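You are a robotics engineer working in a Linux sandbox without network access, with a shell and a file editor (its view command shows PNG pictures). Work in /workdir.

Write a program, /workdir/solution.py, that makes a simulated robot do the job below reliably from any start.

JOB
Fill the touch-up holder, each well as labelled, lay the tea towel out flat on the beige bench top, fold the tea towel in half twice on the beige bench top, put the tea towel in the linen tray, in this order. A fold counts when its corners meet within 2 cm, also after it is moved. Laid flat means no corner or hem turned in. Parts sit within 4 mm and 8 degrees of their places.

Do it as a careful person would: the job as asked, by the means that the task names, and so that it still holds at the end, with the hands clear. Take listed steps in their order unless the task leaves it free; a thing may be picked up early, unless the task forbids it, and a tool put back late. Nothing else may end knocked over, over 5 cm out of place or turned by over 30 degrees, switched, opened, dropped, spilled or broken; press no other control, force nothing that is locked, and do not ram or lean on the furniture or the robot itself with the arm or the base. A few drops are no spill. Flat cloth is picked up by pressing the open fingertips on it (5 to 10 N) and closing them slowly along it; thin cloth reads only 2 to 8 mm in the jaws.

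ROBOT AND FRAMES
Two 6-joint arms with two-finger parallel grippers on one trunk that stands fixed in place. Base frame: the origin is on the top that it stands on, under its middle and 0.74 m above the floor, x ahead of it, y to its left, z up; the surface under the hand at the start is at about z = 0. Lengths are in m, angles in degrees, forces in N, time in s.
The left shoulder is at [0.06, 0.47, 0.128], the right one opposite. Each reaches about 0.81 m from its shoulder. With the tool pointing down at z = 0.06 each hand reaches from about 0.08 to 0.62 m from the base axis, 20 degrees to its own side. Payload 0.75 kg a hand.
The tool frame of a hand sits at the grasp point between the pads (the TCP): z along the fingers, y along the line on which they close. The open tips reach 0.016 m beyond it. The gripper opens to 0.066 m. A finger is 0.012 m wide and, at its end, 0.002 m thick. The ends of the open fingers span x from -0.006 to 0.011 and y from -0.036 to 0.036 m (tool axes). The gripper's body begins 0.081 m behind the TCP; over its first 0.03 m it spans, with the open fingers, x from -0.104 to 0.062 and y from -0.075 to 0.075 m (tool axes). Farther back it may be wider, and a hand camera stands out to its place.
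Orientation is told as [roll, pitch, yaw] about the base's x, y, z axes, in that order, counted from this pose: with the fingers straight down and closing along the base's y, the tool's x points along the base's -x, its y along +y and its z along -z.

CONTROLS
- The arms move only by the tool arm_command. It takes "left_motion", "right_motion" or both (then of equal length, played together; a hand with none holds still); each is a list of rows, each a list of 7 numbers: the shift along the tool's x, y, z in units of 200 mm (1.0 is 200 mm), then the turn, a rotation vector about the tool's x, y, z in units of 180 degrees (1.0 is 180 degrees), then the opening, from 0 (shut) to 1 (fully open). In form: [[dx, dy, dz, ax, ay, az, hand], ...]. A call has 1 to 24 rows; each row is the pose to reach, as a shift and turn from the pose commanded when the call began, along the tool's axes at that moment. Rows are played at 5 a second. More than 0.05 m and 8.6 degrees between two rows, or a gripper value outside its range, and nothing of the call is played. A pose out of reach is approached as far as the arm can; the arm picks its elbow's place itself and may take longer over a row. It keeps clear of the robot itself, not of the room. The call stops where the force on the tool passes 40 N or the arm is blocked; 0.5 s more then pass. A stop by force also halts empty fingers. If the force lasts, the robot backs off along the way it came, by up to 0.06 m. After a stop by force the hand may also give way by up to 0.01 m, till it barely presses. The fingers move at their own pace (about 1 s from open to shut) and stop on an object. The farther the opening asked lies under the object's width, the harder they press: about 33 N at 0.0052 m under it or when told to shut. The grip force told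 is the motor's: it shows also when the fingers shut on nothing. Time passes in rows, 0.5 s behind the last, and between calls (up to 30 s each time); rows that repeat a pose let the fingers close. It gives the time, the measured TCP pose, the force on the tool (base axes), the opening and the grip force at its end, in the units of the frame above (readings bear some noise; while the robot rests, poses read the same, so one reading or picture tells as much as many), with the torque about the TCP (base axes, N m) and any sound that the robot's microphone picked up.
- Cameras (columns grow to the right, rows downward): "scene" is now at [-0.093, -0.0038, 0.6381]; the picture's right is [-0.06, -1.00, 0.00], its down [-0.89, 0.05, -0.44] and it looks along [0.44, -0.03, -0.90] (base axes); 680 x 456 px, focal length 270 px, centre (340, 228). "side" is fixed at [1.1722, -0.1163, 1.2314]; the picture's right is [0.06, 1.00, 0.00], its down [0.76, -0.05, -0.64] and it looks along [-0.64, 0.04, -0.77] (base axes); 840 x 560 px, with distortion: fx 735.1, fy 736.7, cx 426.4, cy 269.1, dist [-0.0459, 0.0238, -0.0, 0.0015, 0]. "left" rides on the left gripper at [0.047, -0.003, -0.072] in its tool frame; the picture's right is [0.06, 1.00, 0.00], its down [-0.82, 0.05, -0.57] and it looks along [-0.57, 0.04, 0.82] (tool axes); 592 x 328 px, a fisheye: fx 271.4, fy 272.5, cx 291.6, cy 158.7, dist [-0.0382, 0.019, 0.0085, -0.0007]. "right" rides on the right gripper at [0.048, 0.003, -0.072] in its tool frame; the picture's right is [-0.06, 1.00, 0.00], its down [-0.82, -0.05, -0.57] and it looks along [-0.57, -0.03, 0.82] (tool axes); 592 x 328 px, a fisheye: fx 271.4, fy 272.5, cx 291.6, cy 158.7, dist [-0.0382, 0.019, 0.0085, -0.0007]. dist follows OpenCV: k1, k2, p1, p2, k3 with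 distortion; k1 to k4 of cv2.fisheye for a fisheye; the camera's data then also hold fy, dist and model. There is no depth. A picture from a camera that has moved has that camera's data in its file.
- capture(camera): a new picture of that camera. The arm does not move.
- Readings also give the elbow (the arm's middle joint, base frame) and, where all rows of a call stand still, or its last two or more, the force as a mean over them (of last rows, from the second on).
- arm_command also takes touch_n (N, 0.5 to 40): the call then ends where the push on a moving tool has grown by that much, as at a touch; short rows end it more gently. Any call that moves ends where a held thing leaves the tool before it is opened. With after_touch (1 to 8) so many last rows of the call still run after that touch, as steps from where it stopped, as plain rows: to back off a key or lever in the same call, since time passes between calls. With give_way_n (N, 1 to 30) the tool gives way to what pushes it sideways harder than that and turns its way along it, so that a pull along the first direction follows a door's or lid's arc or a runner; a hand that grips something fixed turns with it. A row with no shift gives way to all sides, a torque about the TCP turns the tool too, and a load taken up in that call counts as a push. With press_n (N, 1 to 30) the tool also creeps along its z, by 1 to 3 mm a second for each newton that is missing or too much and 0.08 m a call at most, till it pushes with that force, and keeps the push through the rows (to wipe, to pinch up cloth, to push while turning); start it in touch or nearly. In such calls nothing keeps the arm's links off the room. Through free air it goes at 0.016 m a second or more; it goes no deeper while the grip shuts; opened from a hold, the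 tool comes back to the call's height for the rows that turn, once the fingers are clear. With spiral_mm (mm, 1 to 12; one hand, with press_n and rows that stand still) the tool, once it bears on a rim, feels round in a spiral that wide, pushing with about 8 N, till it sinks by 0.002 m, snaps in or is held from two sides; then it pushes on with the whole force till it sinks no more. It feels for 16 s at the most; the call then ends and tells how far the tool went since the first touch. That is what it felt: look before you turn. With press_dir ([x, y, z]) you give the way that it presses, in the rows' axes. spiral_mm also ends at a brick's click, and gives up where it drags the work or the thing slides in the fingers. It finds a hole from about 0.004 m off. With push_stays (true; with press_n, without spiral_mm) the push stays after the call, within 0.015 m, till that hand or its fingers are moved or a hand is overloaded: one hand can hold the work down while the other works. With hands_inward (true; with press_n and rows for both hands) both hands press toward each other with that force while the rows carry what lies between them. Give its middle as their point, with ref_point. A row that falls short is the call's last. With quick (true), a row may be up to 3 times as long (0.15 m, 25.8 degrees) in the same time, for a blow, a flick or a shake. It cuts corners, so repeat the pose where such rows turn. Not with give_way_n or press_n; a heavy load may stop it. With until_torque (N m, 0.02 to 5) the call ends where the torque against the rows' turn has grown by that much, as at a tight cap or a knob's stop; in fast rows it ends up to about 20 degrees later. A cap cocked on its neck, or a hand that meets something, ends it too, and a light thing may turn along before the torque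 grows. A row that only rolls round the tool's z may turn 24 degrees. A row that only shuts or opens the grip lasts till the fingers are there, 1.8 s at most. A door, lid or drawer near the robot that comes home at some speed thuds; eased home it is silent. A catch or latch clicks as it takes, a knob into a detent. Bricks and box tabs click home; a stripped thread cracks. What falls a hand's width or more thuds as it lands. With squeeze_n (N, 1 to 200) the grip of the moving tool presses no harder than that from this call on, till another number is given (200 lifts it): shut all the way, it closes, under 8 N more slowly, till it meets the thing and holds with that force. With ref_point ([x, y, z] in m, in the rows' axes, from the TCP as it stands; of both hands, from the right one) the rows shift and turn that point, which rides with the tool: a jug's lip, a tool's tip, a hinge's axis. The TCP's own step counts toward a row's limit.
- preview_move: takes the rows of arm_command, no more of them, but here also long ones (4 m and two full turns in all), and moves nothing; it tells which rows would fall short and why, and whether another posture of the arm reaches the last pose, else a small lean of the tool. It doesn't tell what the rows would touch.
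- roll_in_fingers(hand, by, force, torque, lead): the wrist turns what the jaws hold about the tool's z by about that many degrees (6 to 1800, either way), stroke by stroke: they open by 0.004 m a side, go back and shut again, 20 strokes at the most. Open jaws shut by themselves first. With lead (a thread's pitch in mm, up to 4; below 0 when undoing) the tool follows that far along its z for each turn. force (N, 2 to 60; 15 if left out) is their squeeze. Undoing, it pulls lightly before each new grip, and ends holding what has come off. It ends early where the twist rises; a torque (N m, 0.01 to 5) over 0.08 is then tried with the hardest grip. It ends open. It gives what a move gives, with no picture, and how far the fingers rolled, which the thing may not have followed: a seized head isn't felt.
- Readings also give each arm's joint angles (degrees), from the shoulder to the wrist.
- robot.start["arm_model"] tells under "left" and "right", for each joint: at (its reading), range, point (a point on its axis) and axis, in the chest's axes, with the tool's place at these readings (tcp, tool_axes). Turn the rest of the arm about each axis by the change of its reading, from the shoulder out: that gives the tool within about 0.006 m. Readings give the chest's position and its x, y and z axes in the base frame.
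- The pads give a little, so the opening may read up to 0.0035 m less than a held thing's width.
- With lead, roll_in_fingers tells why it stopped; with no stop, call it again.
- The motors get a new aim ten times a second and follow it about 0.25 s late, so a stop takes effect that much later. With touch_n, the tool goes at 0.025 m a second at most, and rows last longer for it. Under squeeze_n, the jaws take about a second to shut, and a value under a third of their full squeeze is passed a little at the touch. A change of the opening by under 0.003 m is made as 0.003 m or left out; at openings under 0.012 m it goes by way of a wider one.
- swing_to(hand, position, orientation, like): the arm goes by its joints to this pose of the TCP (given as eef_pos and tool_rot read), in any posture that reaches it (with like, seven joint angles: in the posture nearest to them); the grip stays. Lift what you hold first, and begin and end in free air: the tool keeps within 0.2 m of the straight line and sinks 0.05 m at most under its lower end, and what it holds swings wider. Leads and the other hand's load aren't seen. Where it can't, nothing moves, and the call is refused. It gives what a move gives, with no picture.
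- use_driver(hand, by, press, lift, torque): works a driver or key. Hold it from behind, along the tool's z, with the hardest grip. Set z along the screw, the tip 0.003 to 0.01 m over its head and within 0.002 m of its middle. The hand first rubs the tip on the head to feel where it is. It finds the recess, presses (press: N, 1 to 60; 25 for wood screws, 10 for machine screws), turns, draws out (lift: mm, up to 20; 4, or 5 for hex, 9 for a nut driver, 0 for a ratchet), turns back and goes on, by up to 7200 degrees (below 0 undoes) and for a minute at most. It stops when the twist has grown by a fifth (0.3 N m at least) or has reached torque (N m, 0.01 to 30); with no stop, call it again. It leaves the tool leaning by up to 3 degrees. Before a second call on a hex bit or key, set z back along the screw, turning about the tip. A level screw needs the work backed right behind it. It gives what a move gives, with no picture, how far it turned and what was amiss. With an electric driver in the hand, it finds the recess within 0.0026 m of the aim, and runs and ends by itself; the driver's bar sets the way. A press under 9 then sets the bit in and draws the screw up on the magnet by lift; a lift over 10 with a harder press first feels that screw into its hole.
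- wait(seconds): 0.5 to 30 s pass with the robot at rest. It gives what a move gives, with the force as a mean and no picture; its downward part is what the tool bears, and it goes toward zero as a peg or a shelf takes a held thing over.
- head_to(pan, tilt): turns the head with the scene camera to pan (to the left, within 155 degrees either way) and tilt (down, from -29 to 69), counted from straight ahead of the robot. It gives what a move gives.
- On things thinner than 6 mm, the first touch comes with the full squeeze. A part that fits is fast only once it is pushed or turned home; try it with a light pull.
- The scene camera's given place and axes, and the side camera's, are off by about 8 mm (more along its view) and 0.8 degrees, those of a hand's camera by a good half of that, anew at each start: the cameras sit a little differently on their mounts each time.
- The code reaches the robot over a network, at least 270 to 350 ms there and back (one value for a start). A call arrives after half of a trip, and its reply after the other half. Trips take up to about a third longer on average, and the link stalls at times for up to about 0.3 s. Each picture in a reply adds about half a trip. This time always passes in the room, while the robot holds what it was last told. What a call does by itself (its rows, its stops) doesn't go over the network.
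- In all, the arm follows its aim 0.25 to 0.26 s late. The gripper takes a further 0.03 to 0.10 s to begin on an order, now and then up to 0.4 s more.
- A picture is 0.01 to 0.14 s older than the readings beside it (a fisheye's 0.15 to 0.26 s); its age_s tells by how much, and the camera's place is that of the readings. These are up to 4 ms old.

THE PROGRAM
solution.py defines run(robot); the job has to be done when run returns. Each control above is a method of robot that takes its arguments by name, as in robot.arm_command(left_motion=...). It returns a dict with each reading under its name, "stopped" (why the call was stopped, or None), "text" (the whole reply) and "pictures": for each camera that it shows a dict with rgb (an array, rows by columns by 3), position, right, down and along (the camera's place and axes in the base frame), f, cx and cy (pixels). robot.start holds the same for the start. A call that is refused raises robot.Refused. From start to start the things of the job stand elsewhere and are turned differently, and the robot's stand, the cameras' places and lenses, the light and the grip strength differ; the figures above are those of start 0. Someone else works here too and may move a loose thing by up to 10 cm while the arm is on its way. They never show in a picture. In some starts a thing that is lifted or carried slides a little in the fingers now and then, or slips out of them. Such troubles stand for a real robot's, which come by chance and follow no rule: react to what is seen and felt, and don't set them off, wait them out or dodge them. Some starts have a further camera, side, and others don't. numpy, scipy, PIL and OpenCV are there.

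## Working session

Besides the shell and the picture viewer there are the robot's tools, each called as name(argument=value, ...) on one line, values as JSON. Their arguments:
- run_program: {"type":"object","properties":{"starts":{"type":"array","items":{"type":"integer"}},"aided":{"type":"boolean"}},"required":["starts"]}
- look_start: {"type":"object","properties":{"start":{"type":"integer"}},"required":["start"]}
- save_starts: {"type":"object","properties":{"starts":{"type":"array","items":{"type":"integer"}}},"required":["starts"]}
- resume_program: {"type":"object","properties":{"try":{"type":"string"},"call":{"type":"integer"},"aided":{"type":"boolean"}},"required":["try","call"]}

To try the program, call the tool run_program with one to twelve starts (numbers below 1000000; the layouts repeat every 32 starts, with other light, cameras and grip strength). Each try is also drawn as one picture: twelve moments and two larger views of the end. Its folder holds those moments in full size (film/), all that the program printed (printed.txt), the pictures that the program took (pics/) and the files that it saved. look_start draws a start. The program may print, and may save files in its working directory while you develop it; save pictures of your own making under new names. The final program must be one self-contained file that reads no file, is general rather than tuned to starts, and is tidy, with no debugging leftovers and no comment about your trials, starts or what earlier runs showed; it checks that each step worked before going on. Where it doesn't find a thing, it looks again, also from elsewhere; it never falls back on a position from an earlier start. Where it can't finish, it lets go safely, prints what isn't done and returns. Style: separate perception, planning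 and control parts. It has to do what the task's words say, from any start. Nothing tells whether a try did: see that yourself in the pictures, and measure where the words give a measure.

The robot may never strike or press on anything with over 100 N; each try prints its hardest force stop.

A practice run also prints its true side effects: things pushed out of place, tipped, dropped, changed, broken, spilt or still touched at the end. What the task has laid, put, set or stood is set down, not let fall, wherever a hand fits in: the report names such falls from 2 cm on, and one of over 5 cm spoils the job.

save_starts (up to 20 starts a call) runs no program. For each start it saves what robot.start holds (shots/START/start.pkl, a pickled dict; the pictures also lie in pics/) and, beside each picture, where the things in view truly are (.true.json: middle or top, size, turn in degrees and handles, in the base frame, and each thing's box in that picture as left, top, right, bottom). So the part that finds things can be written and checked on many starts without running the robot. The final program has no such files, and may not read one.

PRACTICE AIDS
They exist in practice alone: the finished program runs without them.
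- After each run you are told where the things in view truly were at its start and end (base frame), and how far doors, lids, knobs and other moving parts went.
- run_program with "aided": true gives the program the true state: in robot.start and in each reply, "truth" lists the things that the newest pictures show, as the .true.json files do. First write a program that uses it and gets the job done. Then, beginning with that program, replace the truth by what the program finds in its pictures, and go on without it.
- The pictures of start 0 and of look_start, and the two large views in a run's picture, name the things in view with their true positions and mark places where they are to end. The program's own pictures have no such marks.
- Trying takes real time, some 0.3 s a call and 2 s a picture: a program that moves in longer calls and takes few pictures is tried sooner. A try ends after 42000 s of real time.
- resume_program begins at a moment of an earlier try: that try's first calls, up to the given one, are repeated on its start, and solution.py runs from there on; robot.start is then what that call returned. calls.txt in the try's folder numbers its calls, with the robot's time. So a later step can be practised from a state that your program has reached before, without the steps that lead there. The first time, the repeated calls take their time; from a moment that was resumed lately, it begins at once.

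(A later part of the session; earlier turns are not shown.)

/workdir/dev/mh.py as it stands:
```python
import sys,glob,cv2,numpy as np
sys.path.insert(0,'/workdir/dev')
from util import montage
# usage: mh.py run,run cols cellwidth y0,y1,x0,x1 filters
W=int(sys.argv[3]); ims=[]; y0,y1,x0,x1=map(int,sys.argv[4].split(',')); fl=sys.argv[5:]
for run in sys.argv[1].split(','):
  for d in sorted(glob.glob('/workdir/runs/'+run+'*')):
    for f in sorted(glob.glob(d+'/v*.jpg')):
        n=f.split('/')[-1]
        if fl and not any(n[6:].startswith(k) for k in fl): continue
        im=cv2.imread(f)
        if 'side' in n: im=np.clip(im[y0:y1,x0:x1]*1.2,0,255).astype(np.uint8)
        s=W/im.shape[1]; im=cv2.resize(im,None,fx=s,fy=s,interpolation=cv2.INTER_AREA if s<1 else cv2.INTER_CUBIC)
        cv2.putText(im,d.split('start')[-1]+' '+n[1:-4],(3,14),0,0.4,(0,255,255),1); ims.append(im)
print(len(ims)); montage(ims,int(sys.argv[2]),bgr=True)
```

run_program(starts=[0,1,2,3,4,7,8,9,10,11,20,22], aided=true)

```text
start 0: the program ran to its end; ended at 72 s after 43 calls; force stops 0; side effects: none; picture: runs/078_start0/film.png
truly, at the start (base frame, m): cleaner bottle middle [0.035, 0.133, 0.053], turned -175.0 degrees; swab tube middle [0.122, 0.154, 0.043], turned -133.0 degrees; cavity paint pot middle [0.221, 0.215, 0.03], turned 92.0 degrees; primer pot middle [0.304, 0.379, 0.03], turned -76.0 degrees; thinner bottle middle [0.389, 0.181, 0.04], turned 47.0 degrees; polish jar middle [0.181, 0.385, 0.028], turned 116.0 degrees; grease pot middle [0.268, 0.461, 0.028], turned -78.0 degrees; brush tube middle [0.024, 0.278, 0.043], turned 170.0 degrees; sanding paste pot middle [0.326, 0.313, 0.028], turned -26.0 degrees; tea towel middle [0.434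, -0.061, 0.021], its own corners [[0.446, -0.108, 0.002], [0.314, -0.132, 0.01], [0.495, 0.01, 0.03], [0.559, -0.116, 0.001]], 22% lying open; beige bench top top [0.26, -0.02, 0.0], turned 90.0 degrees; tray top [0.41, -0.415, 0.004], turned 90.0 degrees; touch-up holder middle [0.475, 0.32, 0.016], turned 90.0 degrees; linen tray middle [0.41, -0.415, 0.015], turned 90.0 degrees
truly, at the end (base frame, m): cleaner bottle middle [0.035, 0.133, 0.053], turned -175.0 degrees; swab tube middle [0.122, 0.154, 0.043], turned -133.0 degrees; cavity paint pot middle [0.221, 0.215, 0.03], turned 92.0 degrees; primer pot middle [0.304, 0.379, 0.03], turned -76.0 degrees; thinner bottle middle [0.389, 0.181, 0.04], turned 47.0 degrees; polish jar middle [0.181, 0.385, 0.028], turned 116.0 degrees; grease pot middle [0.268, 0.461, 0.028], turned -78.0 degrees; brush tube middle [0.024, 0.278, 0.043], turned 170.0 degrees; sanding paste pot middle [0.326, 0.313, 0.028], turned -26.0 degrees; tea towel middle [0.434, -0.061, 0.021], its own corners [[0.446, -0.108, 0.002], [0.314, -0.132, 0.01], [0.495, 0.01, 0.03], [0.559, -0.116, 0.001]], 22% lying open; beige bench top top [0.26, -0.02, 0.0], turned 90.0 degrees; tray top [0.41, -0.415, 0.004], turned 90.0 degrees; linen tray middle [0.41, -0.415, 0.015], turned 90.0 degrees; touch-up holder middle [0.475, 0.32, 0.016], turned 90.0 degrees; steel parts dish middle [0.12, 0.81, 0.191], turned 90.0 degrees
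the right hand cannot get a view

start 1: the program ran to its end; ended at 294 s after 164 calls; force stops 0; side effects: none; picture: runs/078_start1/film.png
truly, at the start (base frame, m): cleaner bottle middle [0.158, 0.025, 0.053], turned -20.0 degrees; swab tube middle [0.302, 0.436, 0.043], turned -116.0 degrees; cavity paint pot middle [0.189, 0.243, 0.03], turned -140.0 degrees; primer pot middle [0.376, 0.397, 0.03], turned -157.0 degrees; thinner bottle middle [0.1, 0.2, 0.04], turned -73.0 degrees; polish jar middle [0.222, 0.158, 0.028], turned 37.0 degrees; grease pot middle [0.351, 0.324, 0.028], turned 8.0 degrees; brush tube middle [0.161, 0.152, 0.043], turned -79.0 degrees; sanding paste pot middle [0.178, 0.322, 0.028], turned -154.0 degrees; tea towel middle [0.381, -0.07, 0.023], its own corners [[0.383, -0.117, 0.001], [0.267, -0.142, 0.011], [0.434, -0.037, 0.022], [0.501, -0.119, 0.001]], 22% lying open; beige bench top top [0.26, -0.07, 0.0], turned 90.0 degrees; tray top [0.41, -0.465, 0.004], turned 90.0 degrees; touch-up holder middle [0.475, 0.27, 0.016], turned 90.0 degrees; linen tray middle [0.41, -0.465, 0.015], turned 90.0 degrees
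truly, at the end (base frame, m): cleaner bottle middle [0.158, 0.025, 0.053], turned -20.0 degrees; swab tube middle [0.302, 0.436, 0.043], turned -116.0 degrees; cavity paint pot middle [0.189, 0.243, 0.03], turned -140.0 degrees; primer pot middle [0.376, 0.397, 0.03], turned -157.0 degrees; thinner bottle middle [0.1, 0.2, 0.04], turned -74.0 degrees; polish jar middle [0.22, 0.159, 0.019], turned 102.0 degrees; grease pot middle [0.351, 0.324, 0.028], turned 8.0 degrees; brush tube middle [0.123, 0.153, 0.012], turned -87.0 degrees; sanding paste pot middle [0.178, 0.322, 0.028], turned -154.0 degrees; tea towel middle [0.266, -0.069, 0.009], its own corners [[0.435, -0.175, 0.001], [0.171, -0.305, 0.006], [0.409, 0.02, 0.001], [0.19, 0.161, 0.049]], 58% lying open; beige bench top top [0.26, -0.07, 0.0], turned 90.0 degrees; tray top [0.41, -0.465, 0.004], turned 90.0 degrees; linen tray middle [0.41, -0.465, 0.015], turned 90.0 degrees; steel parts dish middle [0.12, 0.76, 0.191], turned 90.0 degrees; touch-up holder middle [0.475, 0.27, 0.016], turned 90.0 degrees

start 2: the program ran to its end; ended at 135 s after 66 calls; force stops 0; side effects: none; picture: runs/078_start2/film.png
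truly, at the start (base frame, m): cleaner bottle middle [0.193, 0.06, 0.053], turned -90.0 degrees; swab tube middle [0.182, 0.135, 0.043], turned -122.0 degrees; cavity paint pot middle [0.179, 0.342, 0.03], turned 178.0 degrees; primer pot middle [0.212, 0.27, 0.03], turned -30.0 degrees; thinner bottle middle [0.328, 0.12, 0.04], turned 62.0 degrees; polish jar middle [0.098, 0.262, 0.028], turned -127.0 degrees; grease pot middle [0.365, 0.402, 0.028], turned -123.0 degrees; brush tube middle [0.093, 0.329, 0.043], turned 162.0 degrees; sanding paste pot middle [0.027, 0.192, 0.028], turned 155.0 degrees; tea towel middle [0.38, -0.105, 0.023], its own corners [[0.368, -0.131, 0.001], [0.259, -0.165, 0.023], [0.376, -0.051, 0.001], [0.447, -0.143, 0.018]], 22% lying open; beige bench top top [0.26, -0.07, 0.0], turned 90.0 degrees; tray top [0.41, -0.465, 0.004], turned 90.0 degrees; touch-up holder middle [0.475, 0.27, 0.016], turned 90.0 degrees
truly, at the end (base frame, m): cleaner bottle middle [0.193, 0.114, 0.02], turned 6.0 degrees; swab tube middle [0.125, -0.055, 0.014], turned -20.0 degrees; cavity paint pot middle [0.179, 0.342, 0.03], turned 178.0 degrees; primer pot middle [0.212, 0.27, 0.03], turned -30.0 degrees; thinner bottle middle [0.328, 0.12, 0.04], turned 62.0 degrees; polish jar middle [0.098, 0.262, 0.028], turned -127.0 degrees; grease pot middle [0.365, 0.402, 0.028], turned -123.0 degrees; brush tube middle [0.093, 0.329, 0.043], turned 162.0 degrees; sanding paste pot middle [0.027, 0.192, 0.028], turned 155.0 degrees; tea towel middle [0.38, -0.105, 0.023], its own corners [[0.368, -0.131, 0.001], [0.259, -0.165, 0.023], [0.376, -0.051, 0.001], [0.447, -0.143, 0.018]], 22% lying open; beige bench top top [0.26, -0.07, 0.0], turned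 90.0 degrees; tray top [0.41, -0.465, 0.004], turned 90.0 degrees; linen tray middle [0.41, -0.465, 0.015], turned 90.0 degrees; touch-up holder middle [0.475, 0.27, 0.016], turned 90.0 degrees; steel parts dish middle [0.12, 0.76, 0.191], turned 90.0 degrees
the hanging towel does not show

start 3: the program ran to its end; ended at 182 s after 109 calls; force stops 0; side effects: none; picture: runs/078_start3/film.png
truly, at the start (base frame, m): cleaner bottle middle [0.02, 0.119, 0.053], turned 103.0 degrees; swab tube middle [0.246, 0.178, 0.043], turned -152.0 degrees; cavity paint pot middle [0.138, 0.194, 0.03], turned 89.0 degrees; primer pot middle [0.128, 0.013, 0.03], turned 33.0 degrees; thinner bottle middle [0.149, 0.367, 0.04], turned -27.0 degrees; polish jar middle [0.267, 0.046, 0.028], turned 110.0 degrees; grease pot middle [0.061, 0.225, 0.028], turned 131.0 degrees; brush tube middle [0.097, 0.32, 0.043], turned -17.0 degrees; sanding paste pot middle [0.368, 0.143, 0.028], turned -160.0 degrees; tea towel middle [0.422, -0.061, 0.026], its own corners [[0.414, -0.081, 0.001], [0.311, -0.14, 0.027], [0.391, 0.006, 0.001], [0.54, -0.034, 0.001]], 20% lying open; beige bench top top [0.21, -0.07, 0.0], turned 90.0 degrees; tray top [0.36, -0.465, 0.004], turned 90.0 degrees; touch-up holder middle [0.425, 0.27, 0.016], turned 90.0 degrees
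truly, at the end (base frame, m): cleaner bottle middle [0.02, 0.119, 0.053], turned 103.0 degrees; swab tube middle [0.246, 0.178, 0.043], turned -152.0 degrees; cavity paint pot middle [0.138, 0.194, 0.03], turned 89.0 degrees; primer pot middle [0.128, 0.013, 0.03], turned 33.0 degrees; thinner bottle middle [0.149, 0.367, 0.04], turned -27.0 degrees; polish jar middle [0.267, 0.046, 0.028], turned 110.0 degrees; grease pot middle [0.061, 0.225, 0.028], turned 131.0 degrees; brush tube middle [0.097, 0.32, 0.043], turned -17.0 degrees; sanding paste pot middle [0.368, 0.143, 0.028], turned -160.0 degrees; tea towel middle [0.214, -0.16, 0.021], its own corners [[0.222, -0.099, 0.004], [0.206, -0.051, 0.001], [0.291, -0.152, 0.001], [0.205, -0.189, 0.001]], 18% lying open; beige bench top top [0.21, -0.07, 0.0], turned 90.0 degrees; tray top [0.36, -0.465, 0.004], turned 90.0 degrees; linen tray middle [0.36, -0.465, 0.015], turned 90.0 degrees; touch-up holder middle [0.425, 0.27, 0.016], turned 90.0 degrees
the hanging towel's corner could not be taken

start 4: the program ran to its end; ended at 147 s after 80 calls; force stops 0; side effects: none; picture: runs/078_start4/film.png
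truly, at the start (base frame, m): cleaner bottle middle [0.008, 0.17, 0.053], turned 158.0 degrees; swab tube middle [0.282, 0.316, 0.043], turned -105.0 degrees; cavity paint pot middle [0.232, 0.186, 0.03], turned 63.0 degrees; primer pot middle [0.127, 0.177, 0.03], turned 26.0 degrees; thinner bottle middle [0.001, 0.243, 0.04], turned -125.0 degrees; polish jar middle [0.157, 0.246, 0.028], turned -24.0 degrees; grease pot middle [0.183, 0.332, 0.028], turned 124.0 degrees; brush tube middle [0.287, 0.401, 0.043], turned -156.0 degrees; sanding paste pot middle [0.252, 0.121, 0.028], turned 142.0 degrees; tea towel middle [0.357, -0.031, 0.021], its own corners [[0.348, -0.075, 0.001], [0.274, -0.137, 0.011], [0.374, 0.029, 0.001], [0.479, -0.057, 0.004]], 25% lying open; beige bench top top [0.21, -0.02, 0.0], turned 90.0 degrees; tray top [0.36, -0.415, 0.004], turned 90.0 degrees; touch-up holder middle [0.425, 0.32, 0.016], turned 90.0 degrees
truly, at the end (base frame, m): cleaner bottle middle [0.008, 0.17, 0.053], turned 158.0 degrees; swab tube middle [0.282, 0.316, 0.043], turned -105.0 degrees; cavity paint pot middle [0.232, 0.186, 0.03], turned 63.0 degrees; primer pot middle [0.127, 0.177, 0.03], turned 26.0 degrees; thinner bottle middle [0.001, 0.243, 0.04], turned -125.0 degrees; polish jar middle [0.157, 0.246, 0.028], turned -24.0 degrees; grease pot middle [0.183, 0.332, 0.028], turned 124.0 degrees; brush tube middle [0.287, 0.401, 0.043], turned -156.0 degrees; sanding paste pot middle [0.252, 0.121, 0.028], turned 142.0 degrees; tea towel middle [0.34, -0.024, 0.015], its own corners [[0.335, 0.016, 0.001], [0.341, -0.25, 0.001], [0.349, 0.109, 0.001], [0.323, 0.186, 0.001]], 32% lying open; beige bench top top [0.21, -0.02, 0.0], turned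 90.0 degrees; tray top [0.36, -0.415, 0.004], turned 90.0 degrees; linen tray middle [0.36, -0.415, 0.015], turned 90.0 degrees; touch-up holder middle [0.425, 0.32, 0.016], turned 90.0 degrees; steel parts dish middle [0.07, 0.81, 0.191], turned 90.0 degrees
the towel slipped out of the fingers

start 7: the program ran to its end; ended at 264 s after 158 calls; force stops 0; side effects: none; picture: runs/078_start7/film.png
truly, at the start (base frame, m): cleaner bottle middle [0.293, 0.388, 0.053], turned -68.0 degrees; swab tube middle [0.102, 0.235, 0.043], turned 93.0 degrees; cavity paint pot middle [0.083, 0.155, 0.03], turned -70.0 degrees; primer pot middle [0.203, 0.013, 0.03], turned -70.0 degrees; thinner bottle middle [0.215, 0.396, 0.04], turned -59.0 degrees; polish jar middle [0.25, 0.205, 0.028], turned 74.0 degrees; grease pot middle [0.235, 0.128, 0.028], turned 59.0 degrees; brush tube middle [0.244, 0.271, 0.043], turned 21.0 degrees; sanding paste pot middle [0.325, 0.039, 0.028], turned -9.0 degrees; tea towel middle [0.472, -0.051, 0.021], its own corners [[0.459, -0.111, 0.001], [0.346, -0.127, 0.012], [0.517, 0.038, 0.001], [0.585, -0.092, 0.008]], 26% lying open; beige bench top top [0.26, -0.07, 0.0], turned 90.0 degrees; tray top [0.41, -0.465, 0.004], turned 90.0 degrees; touch-up holder middle [0.475, 0.27, 0.016], turned 90.0 degrees; linen tray middle [0.41, -0.465, 0.015], turned 90.0 degrees
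truly, at the end (base frame, m): cleaner bottle middle [0.293, 0.388, 0.053], turned -68.0 degrees; swab tube middle [0.102, 0.235, 0.043], turned 93.0 degrees; cavity paint pot middle [0.083, 0.155, 0.03], turned -70.0 degrees; primer pot middle [0.203, 0.013, 0.03], turned -70.0 degrees; thinner bottle middle [0.215, 0.396, 0.04], turned -59.0 degrees; polish jar middle [0.25, 0.205, 0.028], turned 74.0 degrees; grease pot middle [0.224, 0.118, 0.013], turned 123.0 degrees; brush tube middle [0.244, 0.271, 0.043], turned 21.0 degrees; tea towel middle [0.261, -0.044, 0.015], its own corners [[0.429, -0.139, 0.001], [0.177, -0.281, 0.017], [0.37, 0.071, 0.006], [0.213, 0.137, 0.001]], 53% lying open; beige bench top top [0.26, -0.07, 0.0], turned 90.0 degrees; tray top [0.41, -0.465, 0.004], turned 90.0 degrees; linen tray middle [0.41, -0.465, 0.015], turned 90.0 degrees; steel parts dish middle [0.12, 0.76, 0.191], turned 90.0 degrees; touch-up holder middle [0.475, 0.27, 0.016], turned 90.0 degrees

start 8: the program ran to its end; ended at 84 s after 46 calls; force stops 0; side effects: none; picture: runs/078_start8/film.png
truly, at the start (base frame, m): cleaner bottle middle [0.243, 0.323, 0.053], turned -36.0 degrees; swab tube middle [0.128, 0.139, 0.043], turned 99.0 degrees; cavity paint pot middle [0.117, 0.065, 0.03], turned 96.0 degrees; primer pot middle [0.285, 0.392, 0.03], turned -152.0 degrees; thinner bottle middle [0.264, 0.249, 0.04], turned -107.0 degrees; polish jar middle [0.044, 0.3, 0.028], turned -55.0 degrees; grease pot middle [0.206, 0.132, 0.028], turned 176.0 degrees; brush tube middle [0.19, 0.264, 0.043], turned -178.0 degrees; sanding paste pot middle [0.122, 0.195, 0.028], turned 120.0 degrees; tea towel middle [0.323,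 -0.058, 0.024], its own corners [[0.309, -0.084, 0.001], [0.191, -0.098, 0.014], [0.359, 0.021, 0.001], [0.413, -0.126, 0.001]], 21% lying open; beige bench top top [0.21, -0.12, 0.0], turned 90.0 degrees; tray top [0.36, -0.515, 0.004], turned 90.0 degrees; touch-up holder middle [0.425, 0.22, 0.016], turned 90.0 degrees
truly, at the end (base frame, m): cleaner bottle middle [0.243, 0.323, 0.053], turned -36.0 degrees; swab tube middle [0.128, 0.139, 0.043], turned 99.0 degrees; cavity paint pot middle [0.117, 0.065, 0.03], turned 96.0 degrees; primer pot middle [0.285, 0.392, 0.03], turned -152.0 degrees; thinner bottle middle [0.264, 0.249, 0.04], turned -107.0 degrees; polish jar middle [0.044, 0.3, 0.028], turned -55.0 degrees; grease pot middle [0.206, 0.132, 0.028], turned 176.0 degrees; brush tube middle [0.19, 0.264, 0.043], turned -178.0 degrees; sanding paste pot middle [0.122, 0.195, 0.028], turned 120.0 degrees; tea towel middle [0.323, -0.058, 0.024], its own corners [[0.309, -0.084, 0.001], [0.191, -0.098, 0.014], [0.359, 0.021, 0.001], [0.413, -0.126, 0.001]], 21% lying open; beige bench top top [0.21, -0.12, 0.0], turned 90.0 degrees; tray top [0.36, -0.515, 0.004], turned 90.0 degrees; linen tray middle [0.36, -0.515, 0.015], turned 90.0 degrees; steel parts dish middle [0.07, 0.71, 0.191], turned 90.0 degrees; touch-up holder middle [0.425, 0.22, 0.016], turned 90.0 degrees
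the towel's corner is not where it was

start 9: the program ran to its end; ended at 114 s after 60 calls; force stops 0; side effects: none; picture: runs/078_start9/film.png
truly, at the start (base frame, m): cleaner bottle middle [0.091, 0.073, 0.053], turned 141.0 degrees; swab tube middle [0.074, 0.334, 0.043], turned 128.0 degrees; cavity paint pot middle [0.425, 0.112, 0.03], turned -153.0 degrees; primer pot middle [0.296, -0.014, 0.03], turned -115.0 degrees; thinner bottle middle [0.224, 0.413, 0.04], turned 46.0 degrees; polish jar middle [0.047, 0.162, 0.028], turned 143.0 degrees; grease pot middle [0.152, 0.224, 0.028], turned 68.0 degrees; brush tube middle [0.258, 0.205, 0.043], turned 160.0 degrees; sanding paste pot middle [0.225, 0.356, 0.028], turned 80.0 degrees; tea towel middle [0.454, -0.046, 0.021], its own corners [[0.408, -0.074, 0.001], [0.323, -0.093, 0.008], [0.502, 0.013, 0.001], [0.548, -0.118, 0.001]], 24% lying open; beige bench top top [0.26, -0.07, 0.0], turned 90.0 degrees; tray top [0.41, -0.465, 0.004], turned 90.0 degrees; touch-up holder middle [0.475, 0.27, 0.016], turned 90.0 degrees; linen tray middle [0.41, -0.465, 0.015], turned 90.0 degrees
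truly, at the end (base frame, m): cleaner bottle middle [0.091, 0.073, 0.053], turned 141.0 degrees; swab tube middle [0.074, 0.334, 0.043], turned 128.0 degrees; cavity paint pot middle [0.425, 0.112, 0.03], turned -153.0 degrees; primer pot middle [0.296, -0.014, 0.03], turned -115.0 degrees; thinner bottle middle [0.224, 0.413, 0.04], turned 46.0 degrees; polish jar middle [0.047, 0.162, 0.028], turned 143.0 degrees; grease pot middle [0.152, 0.224, 0.028], turned 68.0 degrees; brush tube middle [0.258, 0.205, 0.043], turned 160.0 degrees; sanding paste pot middle [0.225, 0.356, 0.028], turned 80.0 degrees; tea towel middle [0.231, -0.087, 0.025], its own corners [[0.225, -0.121, 0.003], [0.245, -0.152, 0.069], [0.186, -0.085, 0.001], [0.279, -0.092, 0.002]], 16% lying open; beige bench top top [0.26, -0.07, 0.0], turned 90.0 degrees; tray top [0.41, -0.465, 0.004], turned 90.0 degrees; linen tray middle [0.41, -0.465, 0.015], turned 90.0 degrees; touch-up holder middle [0.475, 0.27, 0.016], turned 90.0 degrees
the hanging towel does not show

start 10: the program ran to its end; ended at 179 s after 106 calls; force stops 0; side effects: none; picture: runs/078_start10/film.png
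truly, at the start (base frame, m): cleaner bottle middle [0.312, 0.227, 0.053], turned 70.0 degrees; swab tube middle [0.367, 0.12, 0.043], turned 129.0 degrees; cavity paint pot middle [0.275, 0.372, 0.03], turned 27.0 degrees; primer pot middle [0.265, 0.078, 0.03], turned -104.0 degrees; thinner bottle middle [0.168, 0.205, 0.04], turned -105.0 degrees; polish jar middle [0.095, 0.173, 0.028], turned 10.0 degrees; grease pot middle [0.292, 0.158, 0.028], turned 115.0 degrees; brush tube middle [0.245, 0.245, 0.043], turned 54.0 degrees; sanding paste pot middle [0.127, 0.322, 0.028], turned 132.0 degrees; tea towel middle [0.447, -0.029, 0.022], its own corners [[0.426, -0.07, 0.001], [0.315, -0.083, 0.014], [0.471, 0.035, 0.001], [0.556, -0.083, 0.002]], 24% lying open; beige bench top top [0.26, -0.07, 0.0], turned 90.0 degrees; tray top [0.41, -0.465, 0.004], turned 90.0 degrees; touch-up holder middle [0.475, 0.27, 0.016], turned 90.0 degrees
truly, at the end (base frame, m): cleaner bottle middle [0.312, 0.227, 0.053], turned 70.0 degrees; swab tube middle [0.367, 0.12, 0.043], turned 129.0 degrees; cavity paint pot middle [0.275, 0.372, 0.03], turned 27.0 degrees; primer pot middle [0.265, 0.078, 0.03], turned -104.0 degrees; thinner bottle middle [0.168, 0.205, 0.04], turned -105.0 degrees; polish jar middle [0.095, 0.173, 0.028], turned 10.0 degrees; grease pot middle [0.292, 0.158, 0.028], turned 115.0 degrees; brush tube middle [0.245, 0.245, 0.043], turned 54.0 degrees; sanding paste pot middle [0.127, 0.322, 0.028], turned 132.0 degrees; tea towel middle [0.21, 0.083, 0.022], its own corners [[0.192, 0.101, 0.009], [0.275, 0.059, 0.033], [0.14, 0.186, 0.001], [0.159, 0.106, 0.011]], 24% lying open; beige bench top top [0.26, -0.07, 0.0], turned 90.0 degrees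; tray top [0.41, -0.465, 0.004], turned 90.0 degrees; linen tray middle [0.41, -0.465, 0.015], turned 90.0 degrees; steel parts dish middle [0.12, 0.76, 0.191], turned 90.0 degrees; touch-up holder middle [0.475, 0.27, 0.016], turned 90.0 degrees
the towel slipped out of the fingers

start 11: the program ran to its end; ended at 167 s after 94 calls; force stops 0; side effects: none; picture: runs/078_start11/film.png
truly, at the start (base frame, m): cleaner bottle middle [0.226, 0.046, 0.053], turned -74.0 degrees; swab tube middle [0.318, 0.048, 0.043], turned -103.0 degrees; cavity paint pot middle [0.371, 0.443, 0.03], turned 55.0 degrees; primer pot middle [0.212, 0.264, 0.03], turned 75.0 degrees; thinner bottle middle [0.102, 0.218, 0.04], turned 26.0 degrees; polish jar middle [0.221, 0.116, 0.028], turned -90.0 degrees; grease pot middle [0.267, 0.311, 0.028], turned 8.0 degrees; brush tube middle [0.328, 0.34, 0.043], turned 47.0 degrees; sanding paste pot middle [0.053, 0.324, 0.028], turned -57.0 degrees; tea towel middle [0.39, -0.061, 0.024], its own corners [[0.363, -0.093, 0.001], [0.305, -0.162, 0.017], [0.39, 0.015, 0.001], [0.512, -0.039, 0.002]], 22% lying open; beige bench top top [0.26, -0.07, 0.0], turned 90.0 degrees; tray top [0.41, -0.465, 0.004], turned 90.0 degrees; touch-up holder middle [0.475, 0.27, 0.016], turned 90.0 degrees
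truly, at the end (base frame, m): cleaner bottle middle [0.226, 0.046, 0.053], turned -74.0 degrees; swab tube middle [0.311, 0.116, 0.017], turned -157.0 degrees; cavity paint pot middle [0.371, 0.443, 0.03], turned 55.0 degrees; primer pot middle [0.212, 0.264, 0.03], turned 75.0 degrees; thinner bottle middle [0.102, 0.218, 0.04], turned 26.0 degrees; polish jar middle [0.221, 0.116, 0.028], turned -90.0 degrees; grease pot middle [0.267, 0.311, 0.028], turned 8.0 degrees; brush tube middle [0.328, 0.34, 0.043], turned 47.0 degrees; sanding paste pot middle [0.053, 0.324, 0.028], turned -57.0 degrees; tea towel middle [0.341, 0.124, 0.018], its own corners [[0.322, -0.038, 0.002], [0.32, -0.04, 0.001], [0.38, 0.207, 0.002], [0.349, 0.346, 0.001]], 33% lying open; beige bench top top [0.26, -0.07, 0.0], turned 90.0 degrees; tray top [0.41, -0.465, 0.004], turned 90.0 degrees; linen tray middle [0.41, -0.465, 0.015], turned 90.0 degrees; steel parts dish middle [0.12, 0.76, 0.191], turned 90.0 degrees; touch-up holder middle [0.475, 0.27, 0.016], turned 90.0 degrees
the towel slipped out of the fingers

start 20: the program ran to its end; ended at 178 s after 105 calls; force stops 0; side effects: none; picture: runs/078_start20/film.png
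truly, at the start (base frame, m): cleaner bottle middle [0.229, 0.176, 0.053], turned 149.0 degrees; swab tube middle [0.251, 0.392, 0.043], turned 112.0 degrees; cavity paint pot middle [0.315, 0.199, 0.03], turned 28.0 degrees; primer pot middle [0.125, 0.118, 0.03], turned -12.0 degrees; thinner bottle middle [0.325, 0.02, 0.04], turned 84.0 degrees; polish jar middle [0.235, 0.292, 0.028], turned -87.0 degrees; grease pot middle [0.252, 0.096, 0.028], turned -82.0 degrees; brush tube middle [0.162, 0.262, 0.043], turned -3.0 degrees; sanding paste pot middle [0.224, -0.067, 0.028], turned -47.0 degrees; tea towel middle [0.412, -0.126, 0.024], its own corners [[0.411, -0.147, 0.001], [0.327, -0.228, 0.012], [0.433, -0.075, 0.001], [0.529, -0.139, 0.001]], 22% lying open; beige bench top top [0.26, -0.12, 0.0], turned 90.0 degrees; tray top [0.41, -0.515, 0.004], turned 90.0 degrees; touch-up holder middle [0.475, 0.22, 0.016], turned 90.0 degrees; linen tray middle [0.41, -0.515, 0.015], turned 90.0 degrees
truly, at the end (base frame, m): cleaner bottle middle [0.229, 0.176, 0.053], turned 149.0 degrees; swab tube middle [0.251, 0.392, 0.043], turned 112.0 degrees; cavity paint pot middle [0.315, 0.199, 0.03], turned 28.0 degrees; primer pot middle [0.125, 0.118, 0.03], turned -12.0 degrees; thinner bottle middle [0.325, 0.02, 0.04], turned 84.0 degrees; polish jar middle [0.235, 0.292, 0.028], turned -87.0 degrees; grease pot middle [0.252, 0.096, 0.028], turned -82.0 degrees; brush tube middle [0.162, 0.262, 0.043], turned -3.0 degrees; sanding paste pot middle [0.222, -0.057, 0.028], turned -48.0 degrees; tea towel middle [0.257, -0.058, 0.029], its own corners [[0.151, -0.055, 0.017], [0.242, -0.072, 0.056], [0.2, -0.039, 0.08], [0.282, -0.067, 0.001]], 18%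 lying open; beige bench top top [0.26, -0.12, 0.0], turned 90.0 degrees; tray top [0.41, -0.515, 0.004], turned 90.0 degrees; linen tray middle [0.41, -0.515, 0.015], turned 90.0 degrees; steel parts dish middle [0.12, 0.71, 0.191], turned 90.0 degrees; touch-up holder middle [0.475, 0.22, 0.016], turned 90.0 degrees; cross-head screwdriver middle [0.04, 0.852, 0.184], turned -175.0 degrees
the hanging towel's corner could not be taken

start 22: the program ran to its end; ended at 196 s after 118 calls; force stops 1, the hardest at 48 N; side effects: tk towel is still touched; picture: runs/078_start22/film.png
truly, at the start (base frame, m): cleaner bottle middle [0.315, 0.307, 0.053], turned 142.0 degrees; swab tube middle [0.332, 0.387, 0.043], turned 174.0 degrees; cavity paint pot middle [0.183, 0.332, 0.03], turned 35.0 degrees; primer pot middle [0.173, 0.235, 0.03], turned -61.0 degrees; thinner bottle middle [0.267, 0.44, 0.04], turned 174.0 degrees; polish jar middle [0.232, 0.149, 0.028], turned 36.0 degrees; grease pot middle [0.356, 0.454, 0.028], turned 56.0 degrees; brush tube middle [0.051, 0.164, 0.043], turned -70.0 degrees; sanding paste pot middle [0.304, 0.091, 0.028], turned 62.0 degrees; tea towel middle [0.339, -0.054, 0.026], its own corners [[0.329, -0.081, 0.001], [0.229, -0.118, 0.013], [0.335, 0.021, 0.001], [0.467, -0.094, 0.006]], 19% lying open; beige bench top top [0.26, -0.07, 0.0], turned 90.0 degrees; tray top [0.41, -0.465, 0.004], turned 90.0 degrees; touch-up holder middle [0.475, 0.27, 0.016], turned 90.0 degrees
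truly, at the end (base frame, m): cleaner bottle middle [0.315, 0.307, 0.053], turned 142.0 degrees; swab tube middle [0.332, 0.387, 0.043], turned 174.0 degrees; cavity paint pot middle [0.183, 0.332, 0.03], turned 35.0 degrees; primer pot middle [0.173, 0.235, 0.03], turned -61.0 degrees; thinner bottle middle [0.267, 0.44, 0.04], turned 174.0 degrees; polish jar middle [0.232, 0.149, 0.028], turned 36.0 degrees; grease pot middle [0.356, 0.454, 0.028], turned 56.0 degrees; brush tube middle [0.051, 0.164, 0.043], turned -70.0 degrees; sanding paste pot middle [0.304, 0.091, 0.028], turned 62.0 degrees; tea towel middle [0.217, 0.122, 0.085], its own corners [[0.199, 0.031, 0.003], [0.347, 0.195, 0.001], [0.212, 0.044, 0.007], [0.245, 0.098, 0.18]], 19% lying open; beige bench top top [0.26, -0.07, 0.0], turned 90.0 degrees; tray top [0.41, -0.465, 0.004], turned 90.0 degrees; touch-up holder middle [0.475, 0.27, 0.016], turned 90.0 degrees
the hanging towel's corner could not be taken
```

```bash
cd /workdir; for d in runs/078_*; do echo == $d; grep -h "TAKE\|LOWEST\|CAUGHT\|MISSED\|TROUBLE\|catch miss\|SHORT\|REFUSED\|hem?" $d/log.txt | sed 's/top \[[^]]*\]//; s/Pinch([^)]*)//' | cut -c1-190; done; python3 dev/mh.py 078 6 232 0,300,130,450 drape
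```

```text
== runs/078_start0
[42 68] TROUBLE the right hand cannot get a view
== runs/078_start1
[54 103]   TAKE right  gap 0.0115 lean 0
[65 122]   LOWEST [ 0.2433 -0.0507  0.3304]  true [ 10. -32. -13.] heights [0.529 0.636 0.396 0.317]
[69 128]    catch miss [14.  5.  6.]
[73 135]   MISSED
[84 149]   LOWEST [ 0.2014 -0.1049  0.3178]  true [ 6. -4. -9.] heights [0.503 0.653 0.39  0.309]
[88 155]    catch miss [21.  4.  8.]
[92 162]   MISSED
[99 171]   LOWEST [ 0.2375 -0.0556  0.293 ]  true [-10. -42. -25.] heights [0.521 0.68  0.344 0.268]
[103 177]    catch miss [20.  6.  5.]
[107 181]   CAUGHT left 0.0016 span 0.362 corner in tool [38.  2. 38.] holder [165.  35. 334. 399.]
[119 204]   LOWEST [0.2092 0.0306 0.2522]  true [-10.   0. -35.] heights [0.281 0.217 0.487 0.629]
[123 210]    catch miss [19. -5.  4.]
[127 214]   CAUGHT right 0.0018 span 0.419 corner in tool [39. -2.  7.] holder [395. 457. 184.  42.]
[139 236]   LOWEST [ 0.2271 -0.0442  0.2427]  true [  7.   4. -11.] heights [0.43  0.647 0.328 0.232]
[143 242]    catch miss [21.  5.  3.]
[147 260]   CAUGHT left 0.0016 span 0.430 corner in tool [6. 5. 4.] holder [248.  33. 348. 435.]
[164 293]    hem? span 0.384 outside 0.01 weave 0.07 corner 3 off [185. 342.] z 49 corner 3 off [17. -3.] z 49
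[164 293]    hem? span 0.387 outside 0.00 weave 0.04 corner 3 off [101. 260.] z 49 corner 3 off [   0. -114.] z 49
[164 293]    hem? span 0.425 outside 0.03 weave -0.07 corner 3 off [101. 260.] z 49 corner 2 off [-3. -8.] z 1
[164 293]    hem? span 0.426 outside 0.00 weave -0.02 corner 3 off [101. 260.] z 49 corner 3 off [   4. -155.] z 49
[164 293]    hem? span 0.404 outside 0.13 weave 0.17 corner 3 off [17. -3.] z 49 corner 0 off [-3. -3.] z 1
[164 293]    hem? span 0.357 outside 0.00 weave -0.09 corner 3 off [   0. -114.] z 49 corner 1 off [-4. -4.] z 6
[164 293]    hem? span 0.400 outside 0.22 weave 0.28 corner 2 off [-3. -8.] z 1 corner 1 off [-4. -4.] z 6
== runs/078_start10
[51 86]   TAKE right  gap 0.0042 lean 0
[58 100]   LOWEST [ 0.2836 -0.0974  0.3443]  true [-4.  1. -2.] heights [0.593 0.622 0.421 0.342]
[62 105]    catch miss [13.  3.  5.]
[66 111]   MISSED
[73 120]   LOWEST [ 0.2884 -0.1433  0.2919]  true [-5. -1. -4.] heights [0.535 0.663 0.395 0.288]
[77 126]    catch miss [17.  3.  6.]
[81 129]   CAUGHT left 0.0017 span 0.377 corner in tool [10. -3.  6.] holder [138.  69. 279. 387.]
[91 147]   LOWEST [0.2668 0.0912 0.2213]  true [ 11. -60. -16.] heights [0.282 0.205 0.446 0.664]
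[95 152]    catch miss [24. -5.  4.]
[99 163]   MISSED
[100 164] TROUBLE the towel slipped out of the fingers
[103 168]    SHORT left hand out of reach, approached as far as the arm can row 1 (row 1: the arm is stretched; short by 0.012 m and 0.0 degrees)
== runs/078_start11
[50 91]   TAKE right  gap 0.0045 lean 0
[57 106]   LOWEST [ 0.2945 -0.0742  0.3444]  true [-4. -6. -3.] heights [0.686 0.633 0.418 0.341]
[61 112]    catch miss [11.  5.  3.]
[65 115]   CAUGHT left 0.0011 span 0.322 corner in tool [ 9. -1.  5.] holder [ 26.  52. 252. 330.]
[77 136]   LOWEST [0.2108 0.0056 0.2362]  true [-64.  64. -42.] heights [0.284 0.194 0.456 0.662]
[81 141]    catch miss [17. -5.  4.]
[85 145]   CAUGHT right 0.0013 span 0.437 corner in tool [44. 33. 73.] holder [391. 478. 224.  16.]
[86 150] TROUBLE the towel slipped out of the fingers
[90 157]    SHORT left hand out of reach, approached as far as the arm can row 2 (row 2: joint 5 at its end (1 is at the shoulder); short by 0.019 m and 0.0 degrees)
== runs/078_start2
[55 102]   TAKE right  gap 0.0123 lean 35
[59 114] TROUBLE the hanging towel does not show
== runs/078_start20
[50 86]   TAKE right  gap 0.0048 lean 0
[57 100]   LOWEST [ 0.1992 -0.0991  0.3099]  true [-11. -15.  -3.] heights [0.567 0.65  0.39  0.307]
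[61 106]    catch miss [21.  4.  7.]
[65 112]   MISSED
[72 121]   LOWEST [ 0.2231 -0.0455  0.3093]  true [-41. -12.  93.] heights [0.548 0.668 0.402 0.324]
[76 126]    catch miss [19.  5.  6.]
[80 133]   MISSED
[89 144]   LOWEST [ 0.192  -0.1247  0.3434]  true [-13. -19.  -3.] heights [0.56  0.688 0.417 0.34 ]
[93 149]    catch miss [13.  2.  7.]
[97 156]   MISSED
[98 158] TROUBLE the hanging towel's corner could not be taken
== runs/078_start22
[50 88]   TAKE right  gap 0.0077 lean 0
[57 102]   LOWEST [ 0.2539 -0.134   0.3468]  true [-16.  24. -38.] heights [0.552 0.639 0.396 0.309]
[61 108]    catch miss [5. 1. 4.]
[65 111]   CAUGHT left 0.0014 span 0.315 corner in tool [ 4. -2. 22.] holder [136.  51. 286. 321.]
[75 129]   LOWEST [ 0.2546 -0.0197  0.1861]  true [-95.  96.   3.] heights [0.295 0.189 0.416 0.669]
[79 135]    catch miss [17. -3.  3.]
[83 141]   MISSED
[88 148]   LOWEST [0.2356 0.0011 0.1814]  true [-84.  93.   3.] heights [0.291 0.184 0.411 0.671]
[92 153]    catch miss [20. -5.  3.]
[96 159]   MISSED
[101 166]   LOWEST [0.2164 0.2174 0.21  ]  true [-14. -62. -43.] heights [0.275 0.167 0.399 0.666]
[105 172]    catch miss [35. -3.  7.]
[109 178]   MISSED
[110 181] TROUBLE the hanging towel's corner could not be taken
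[113 188]    SHORT left hand out of reach, approached as far as the arm can row 11 (row 11: the arm would meet the other arm; short by 0.009 m and 0.0 degrees)
== runs/078_start3
[54 91]   TAKE right  gap 0.0034 lean 0
[61 105]   LOWEST [ 0.2342 -0.017   0.3074]  true [-31. -22.  83.] heights [0.534 0.634 0.39  0.314]
[65 110]    catch miss [19.  6.  5.]
[69 117]   MISSED
[76 126]   LOWEST [ 0.2274 -0.0162  0.3107]  true [-34. -22.  76.] heights [0.517 0.632 0.387 0.311]
[80 131]    catch miss [17.  8.  6.]
[84 137]   MISSED
[93 148]   LOWEST [ 0.1764 -0.0368  0.3179]  true [  8.  21. -15.] heights [0.497 0.643 0.375 0.303]
[97 154]    catch miss [16.  4.  7.]
[101 160]   MISSED
[102 162] TROUBLE the hanging towel's corner could not be taken
== runs/078_start4
[54 98]   TAKE right  gap 0.0104 lean 0
[63 115]   LOWEST [ 0.3061 -0.0618  0.311 ]  true [ 14.   2. -17.] heights [0.518 0.635 0.386 0.294]
[67 121]    catch miss [10.  7.  3.]
[71 125]   CAUGHT left 0.001 span 0.361 corner in tool [ 22.   6. -14.] holder [162.  39. 286. 386.]
[72 129] TROUBLE the towel slipped out of the fingers
[76 137]    SHORT left hand out of reach, approached as far as the arm can row 2 (row 2: joint 5 at its end (1 is at the shoulder); short by 0.007 m and 0.0 degrees)
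== runs/078_start7
[50 94]   TAKE right  gap 0.0074 lean 0
[57 108]   LOWEST [ 0.2316 -0.0084  0.3353]  true [-57. -55.   6.] heights [0.578 0.641 0.426 0.341]
[61 114]    catch miss [17.  7.  7.]
[65 121]   MISSED
[74 133]   LOWEST [ 0.2152 -0.041   0.3575]  true [-23. -25. -23.] heights [0.561 0.656 0.419 0.334]
[78 138]    catch miss [16.  6.  5.]
[82 142]   CAUGHT left 0.0016 span 0.304 corner in tool [32.  2. 21.] holder [107.  29. 256. 334.]
[96 165]   LOWEST [ 0.2202 -0.0036  0.2304]  true [-33.  34.  -2.] heights [0.286 0.228 0.488 0.638]
[100 171]    catch miss [17. -3.  3.]
[104 177]   MISSED
[113 188]   LOWEST [0.2046 0.0313 0.2211]  true [-1.  1. -3.] heights [0.279 0.218 0.498 0.641]
[117 194]    catch miss [18. -6.  4.]
[121 198]   CAUGHT right 0.0013 span 0.442 corner in tool [14. -1. 10.] holder [392. 455. 174.  32.]
[133 220]   LOWEST [ 0.2247 -0.0199  0.2249]  true [-10. -16. -22.] heights [0.412 0.668 0.322 0.203]
[137 226]    catch miss [17.  4.  3.]
[141 230]   CAUGHT left 0.0016 span 0.455 corner in tool [19.  1. 22.] holder [268.  11. 362. 470.]
[158 263]    hem? span 0.386 outside 0.13 weave 0.19 corner 3 off [-32.  17.] z 1 corner 0 off [-3. -5.] z 1
[158 263]    hem? span 0.437 outside 0.03 weave -0.12 corner 3 off [-32.  17.] z 1 corner 1 off [15. -2.] z 17
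[158 263]    hem? span 0.419 outside 0.23 weave 0.12 corner 2 off [24. 13.] z 6 corner 1 off [15. -2.] z 17
== runs/078_start8
[44 78] TROUBLE the towel's corner is not where it was
== runs/078_start9
[50 85]   TAKE right  gap 0.004 lean 0
[53 95] TROUBLE the hanging towel does not show
86
```

```bash
cd /workdir && python3 dev/mh.py 078_start22,078_start3,078_start9,078_start11 4 350 0,300,130,450 drape
```

```text
26
```

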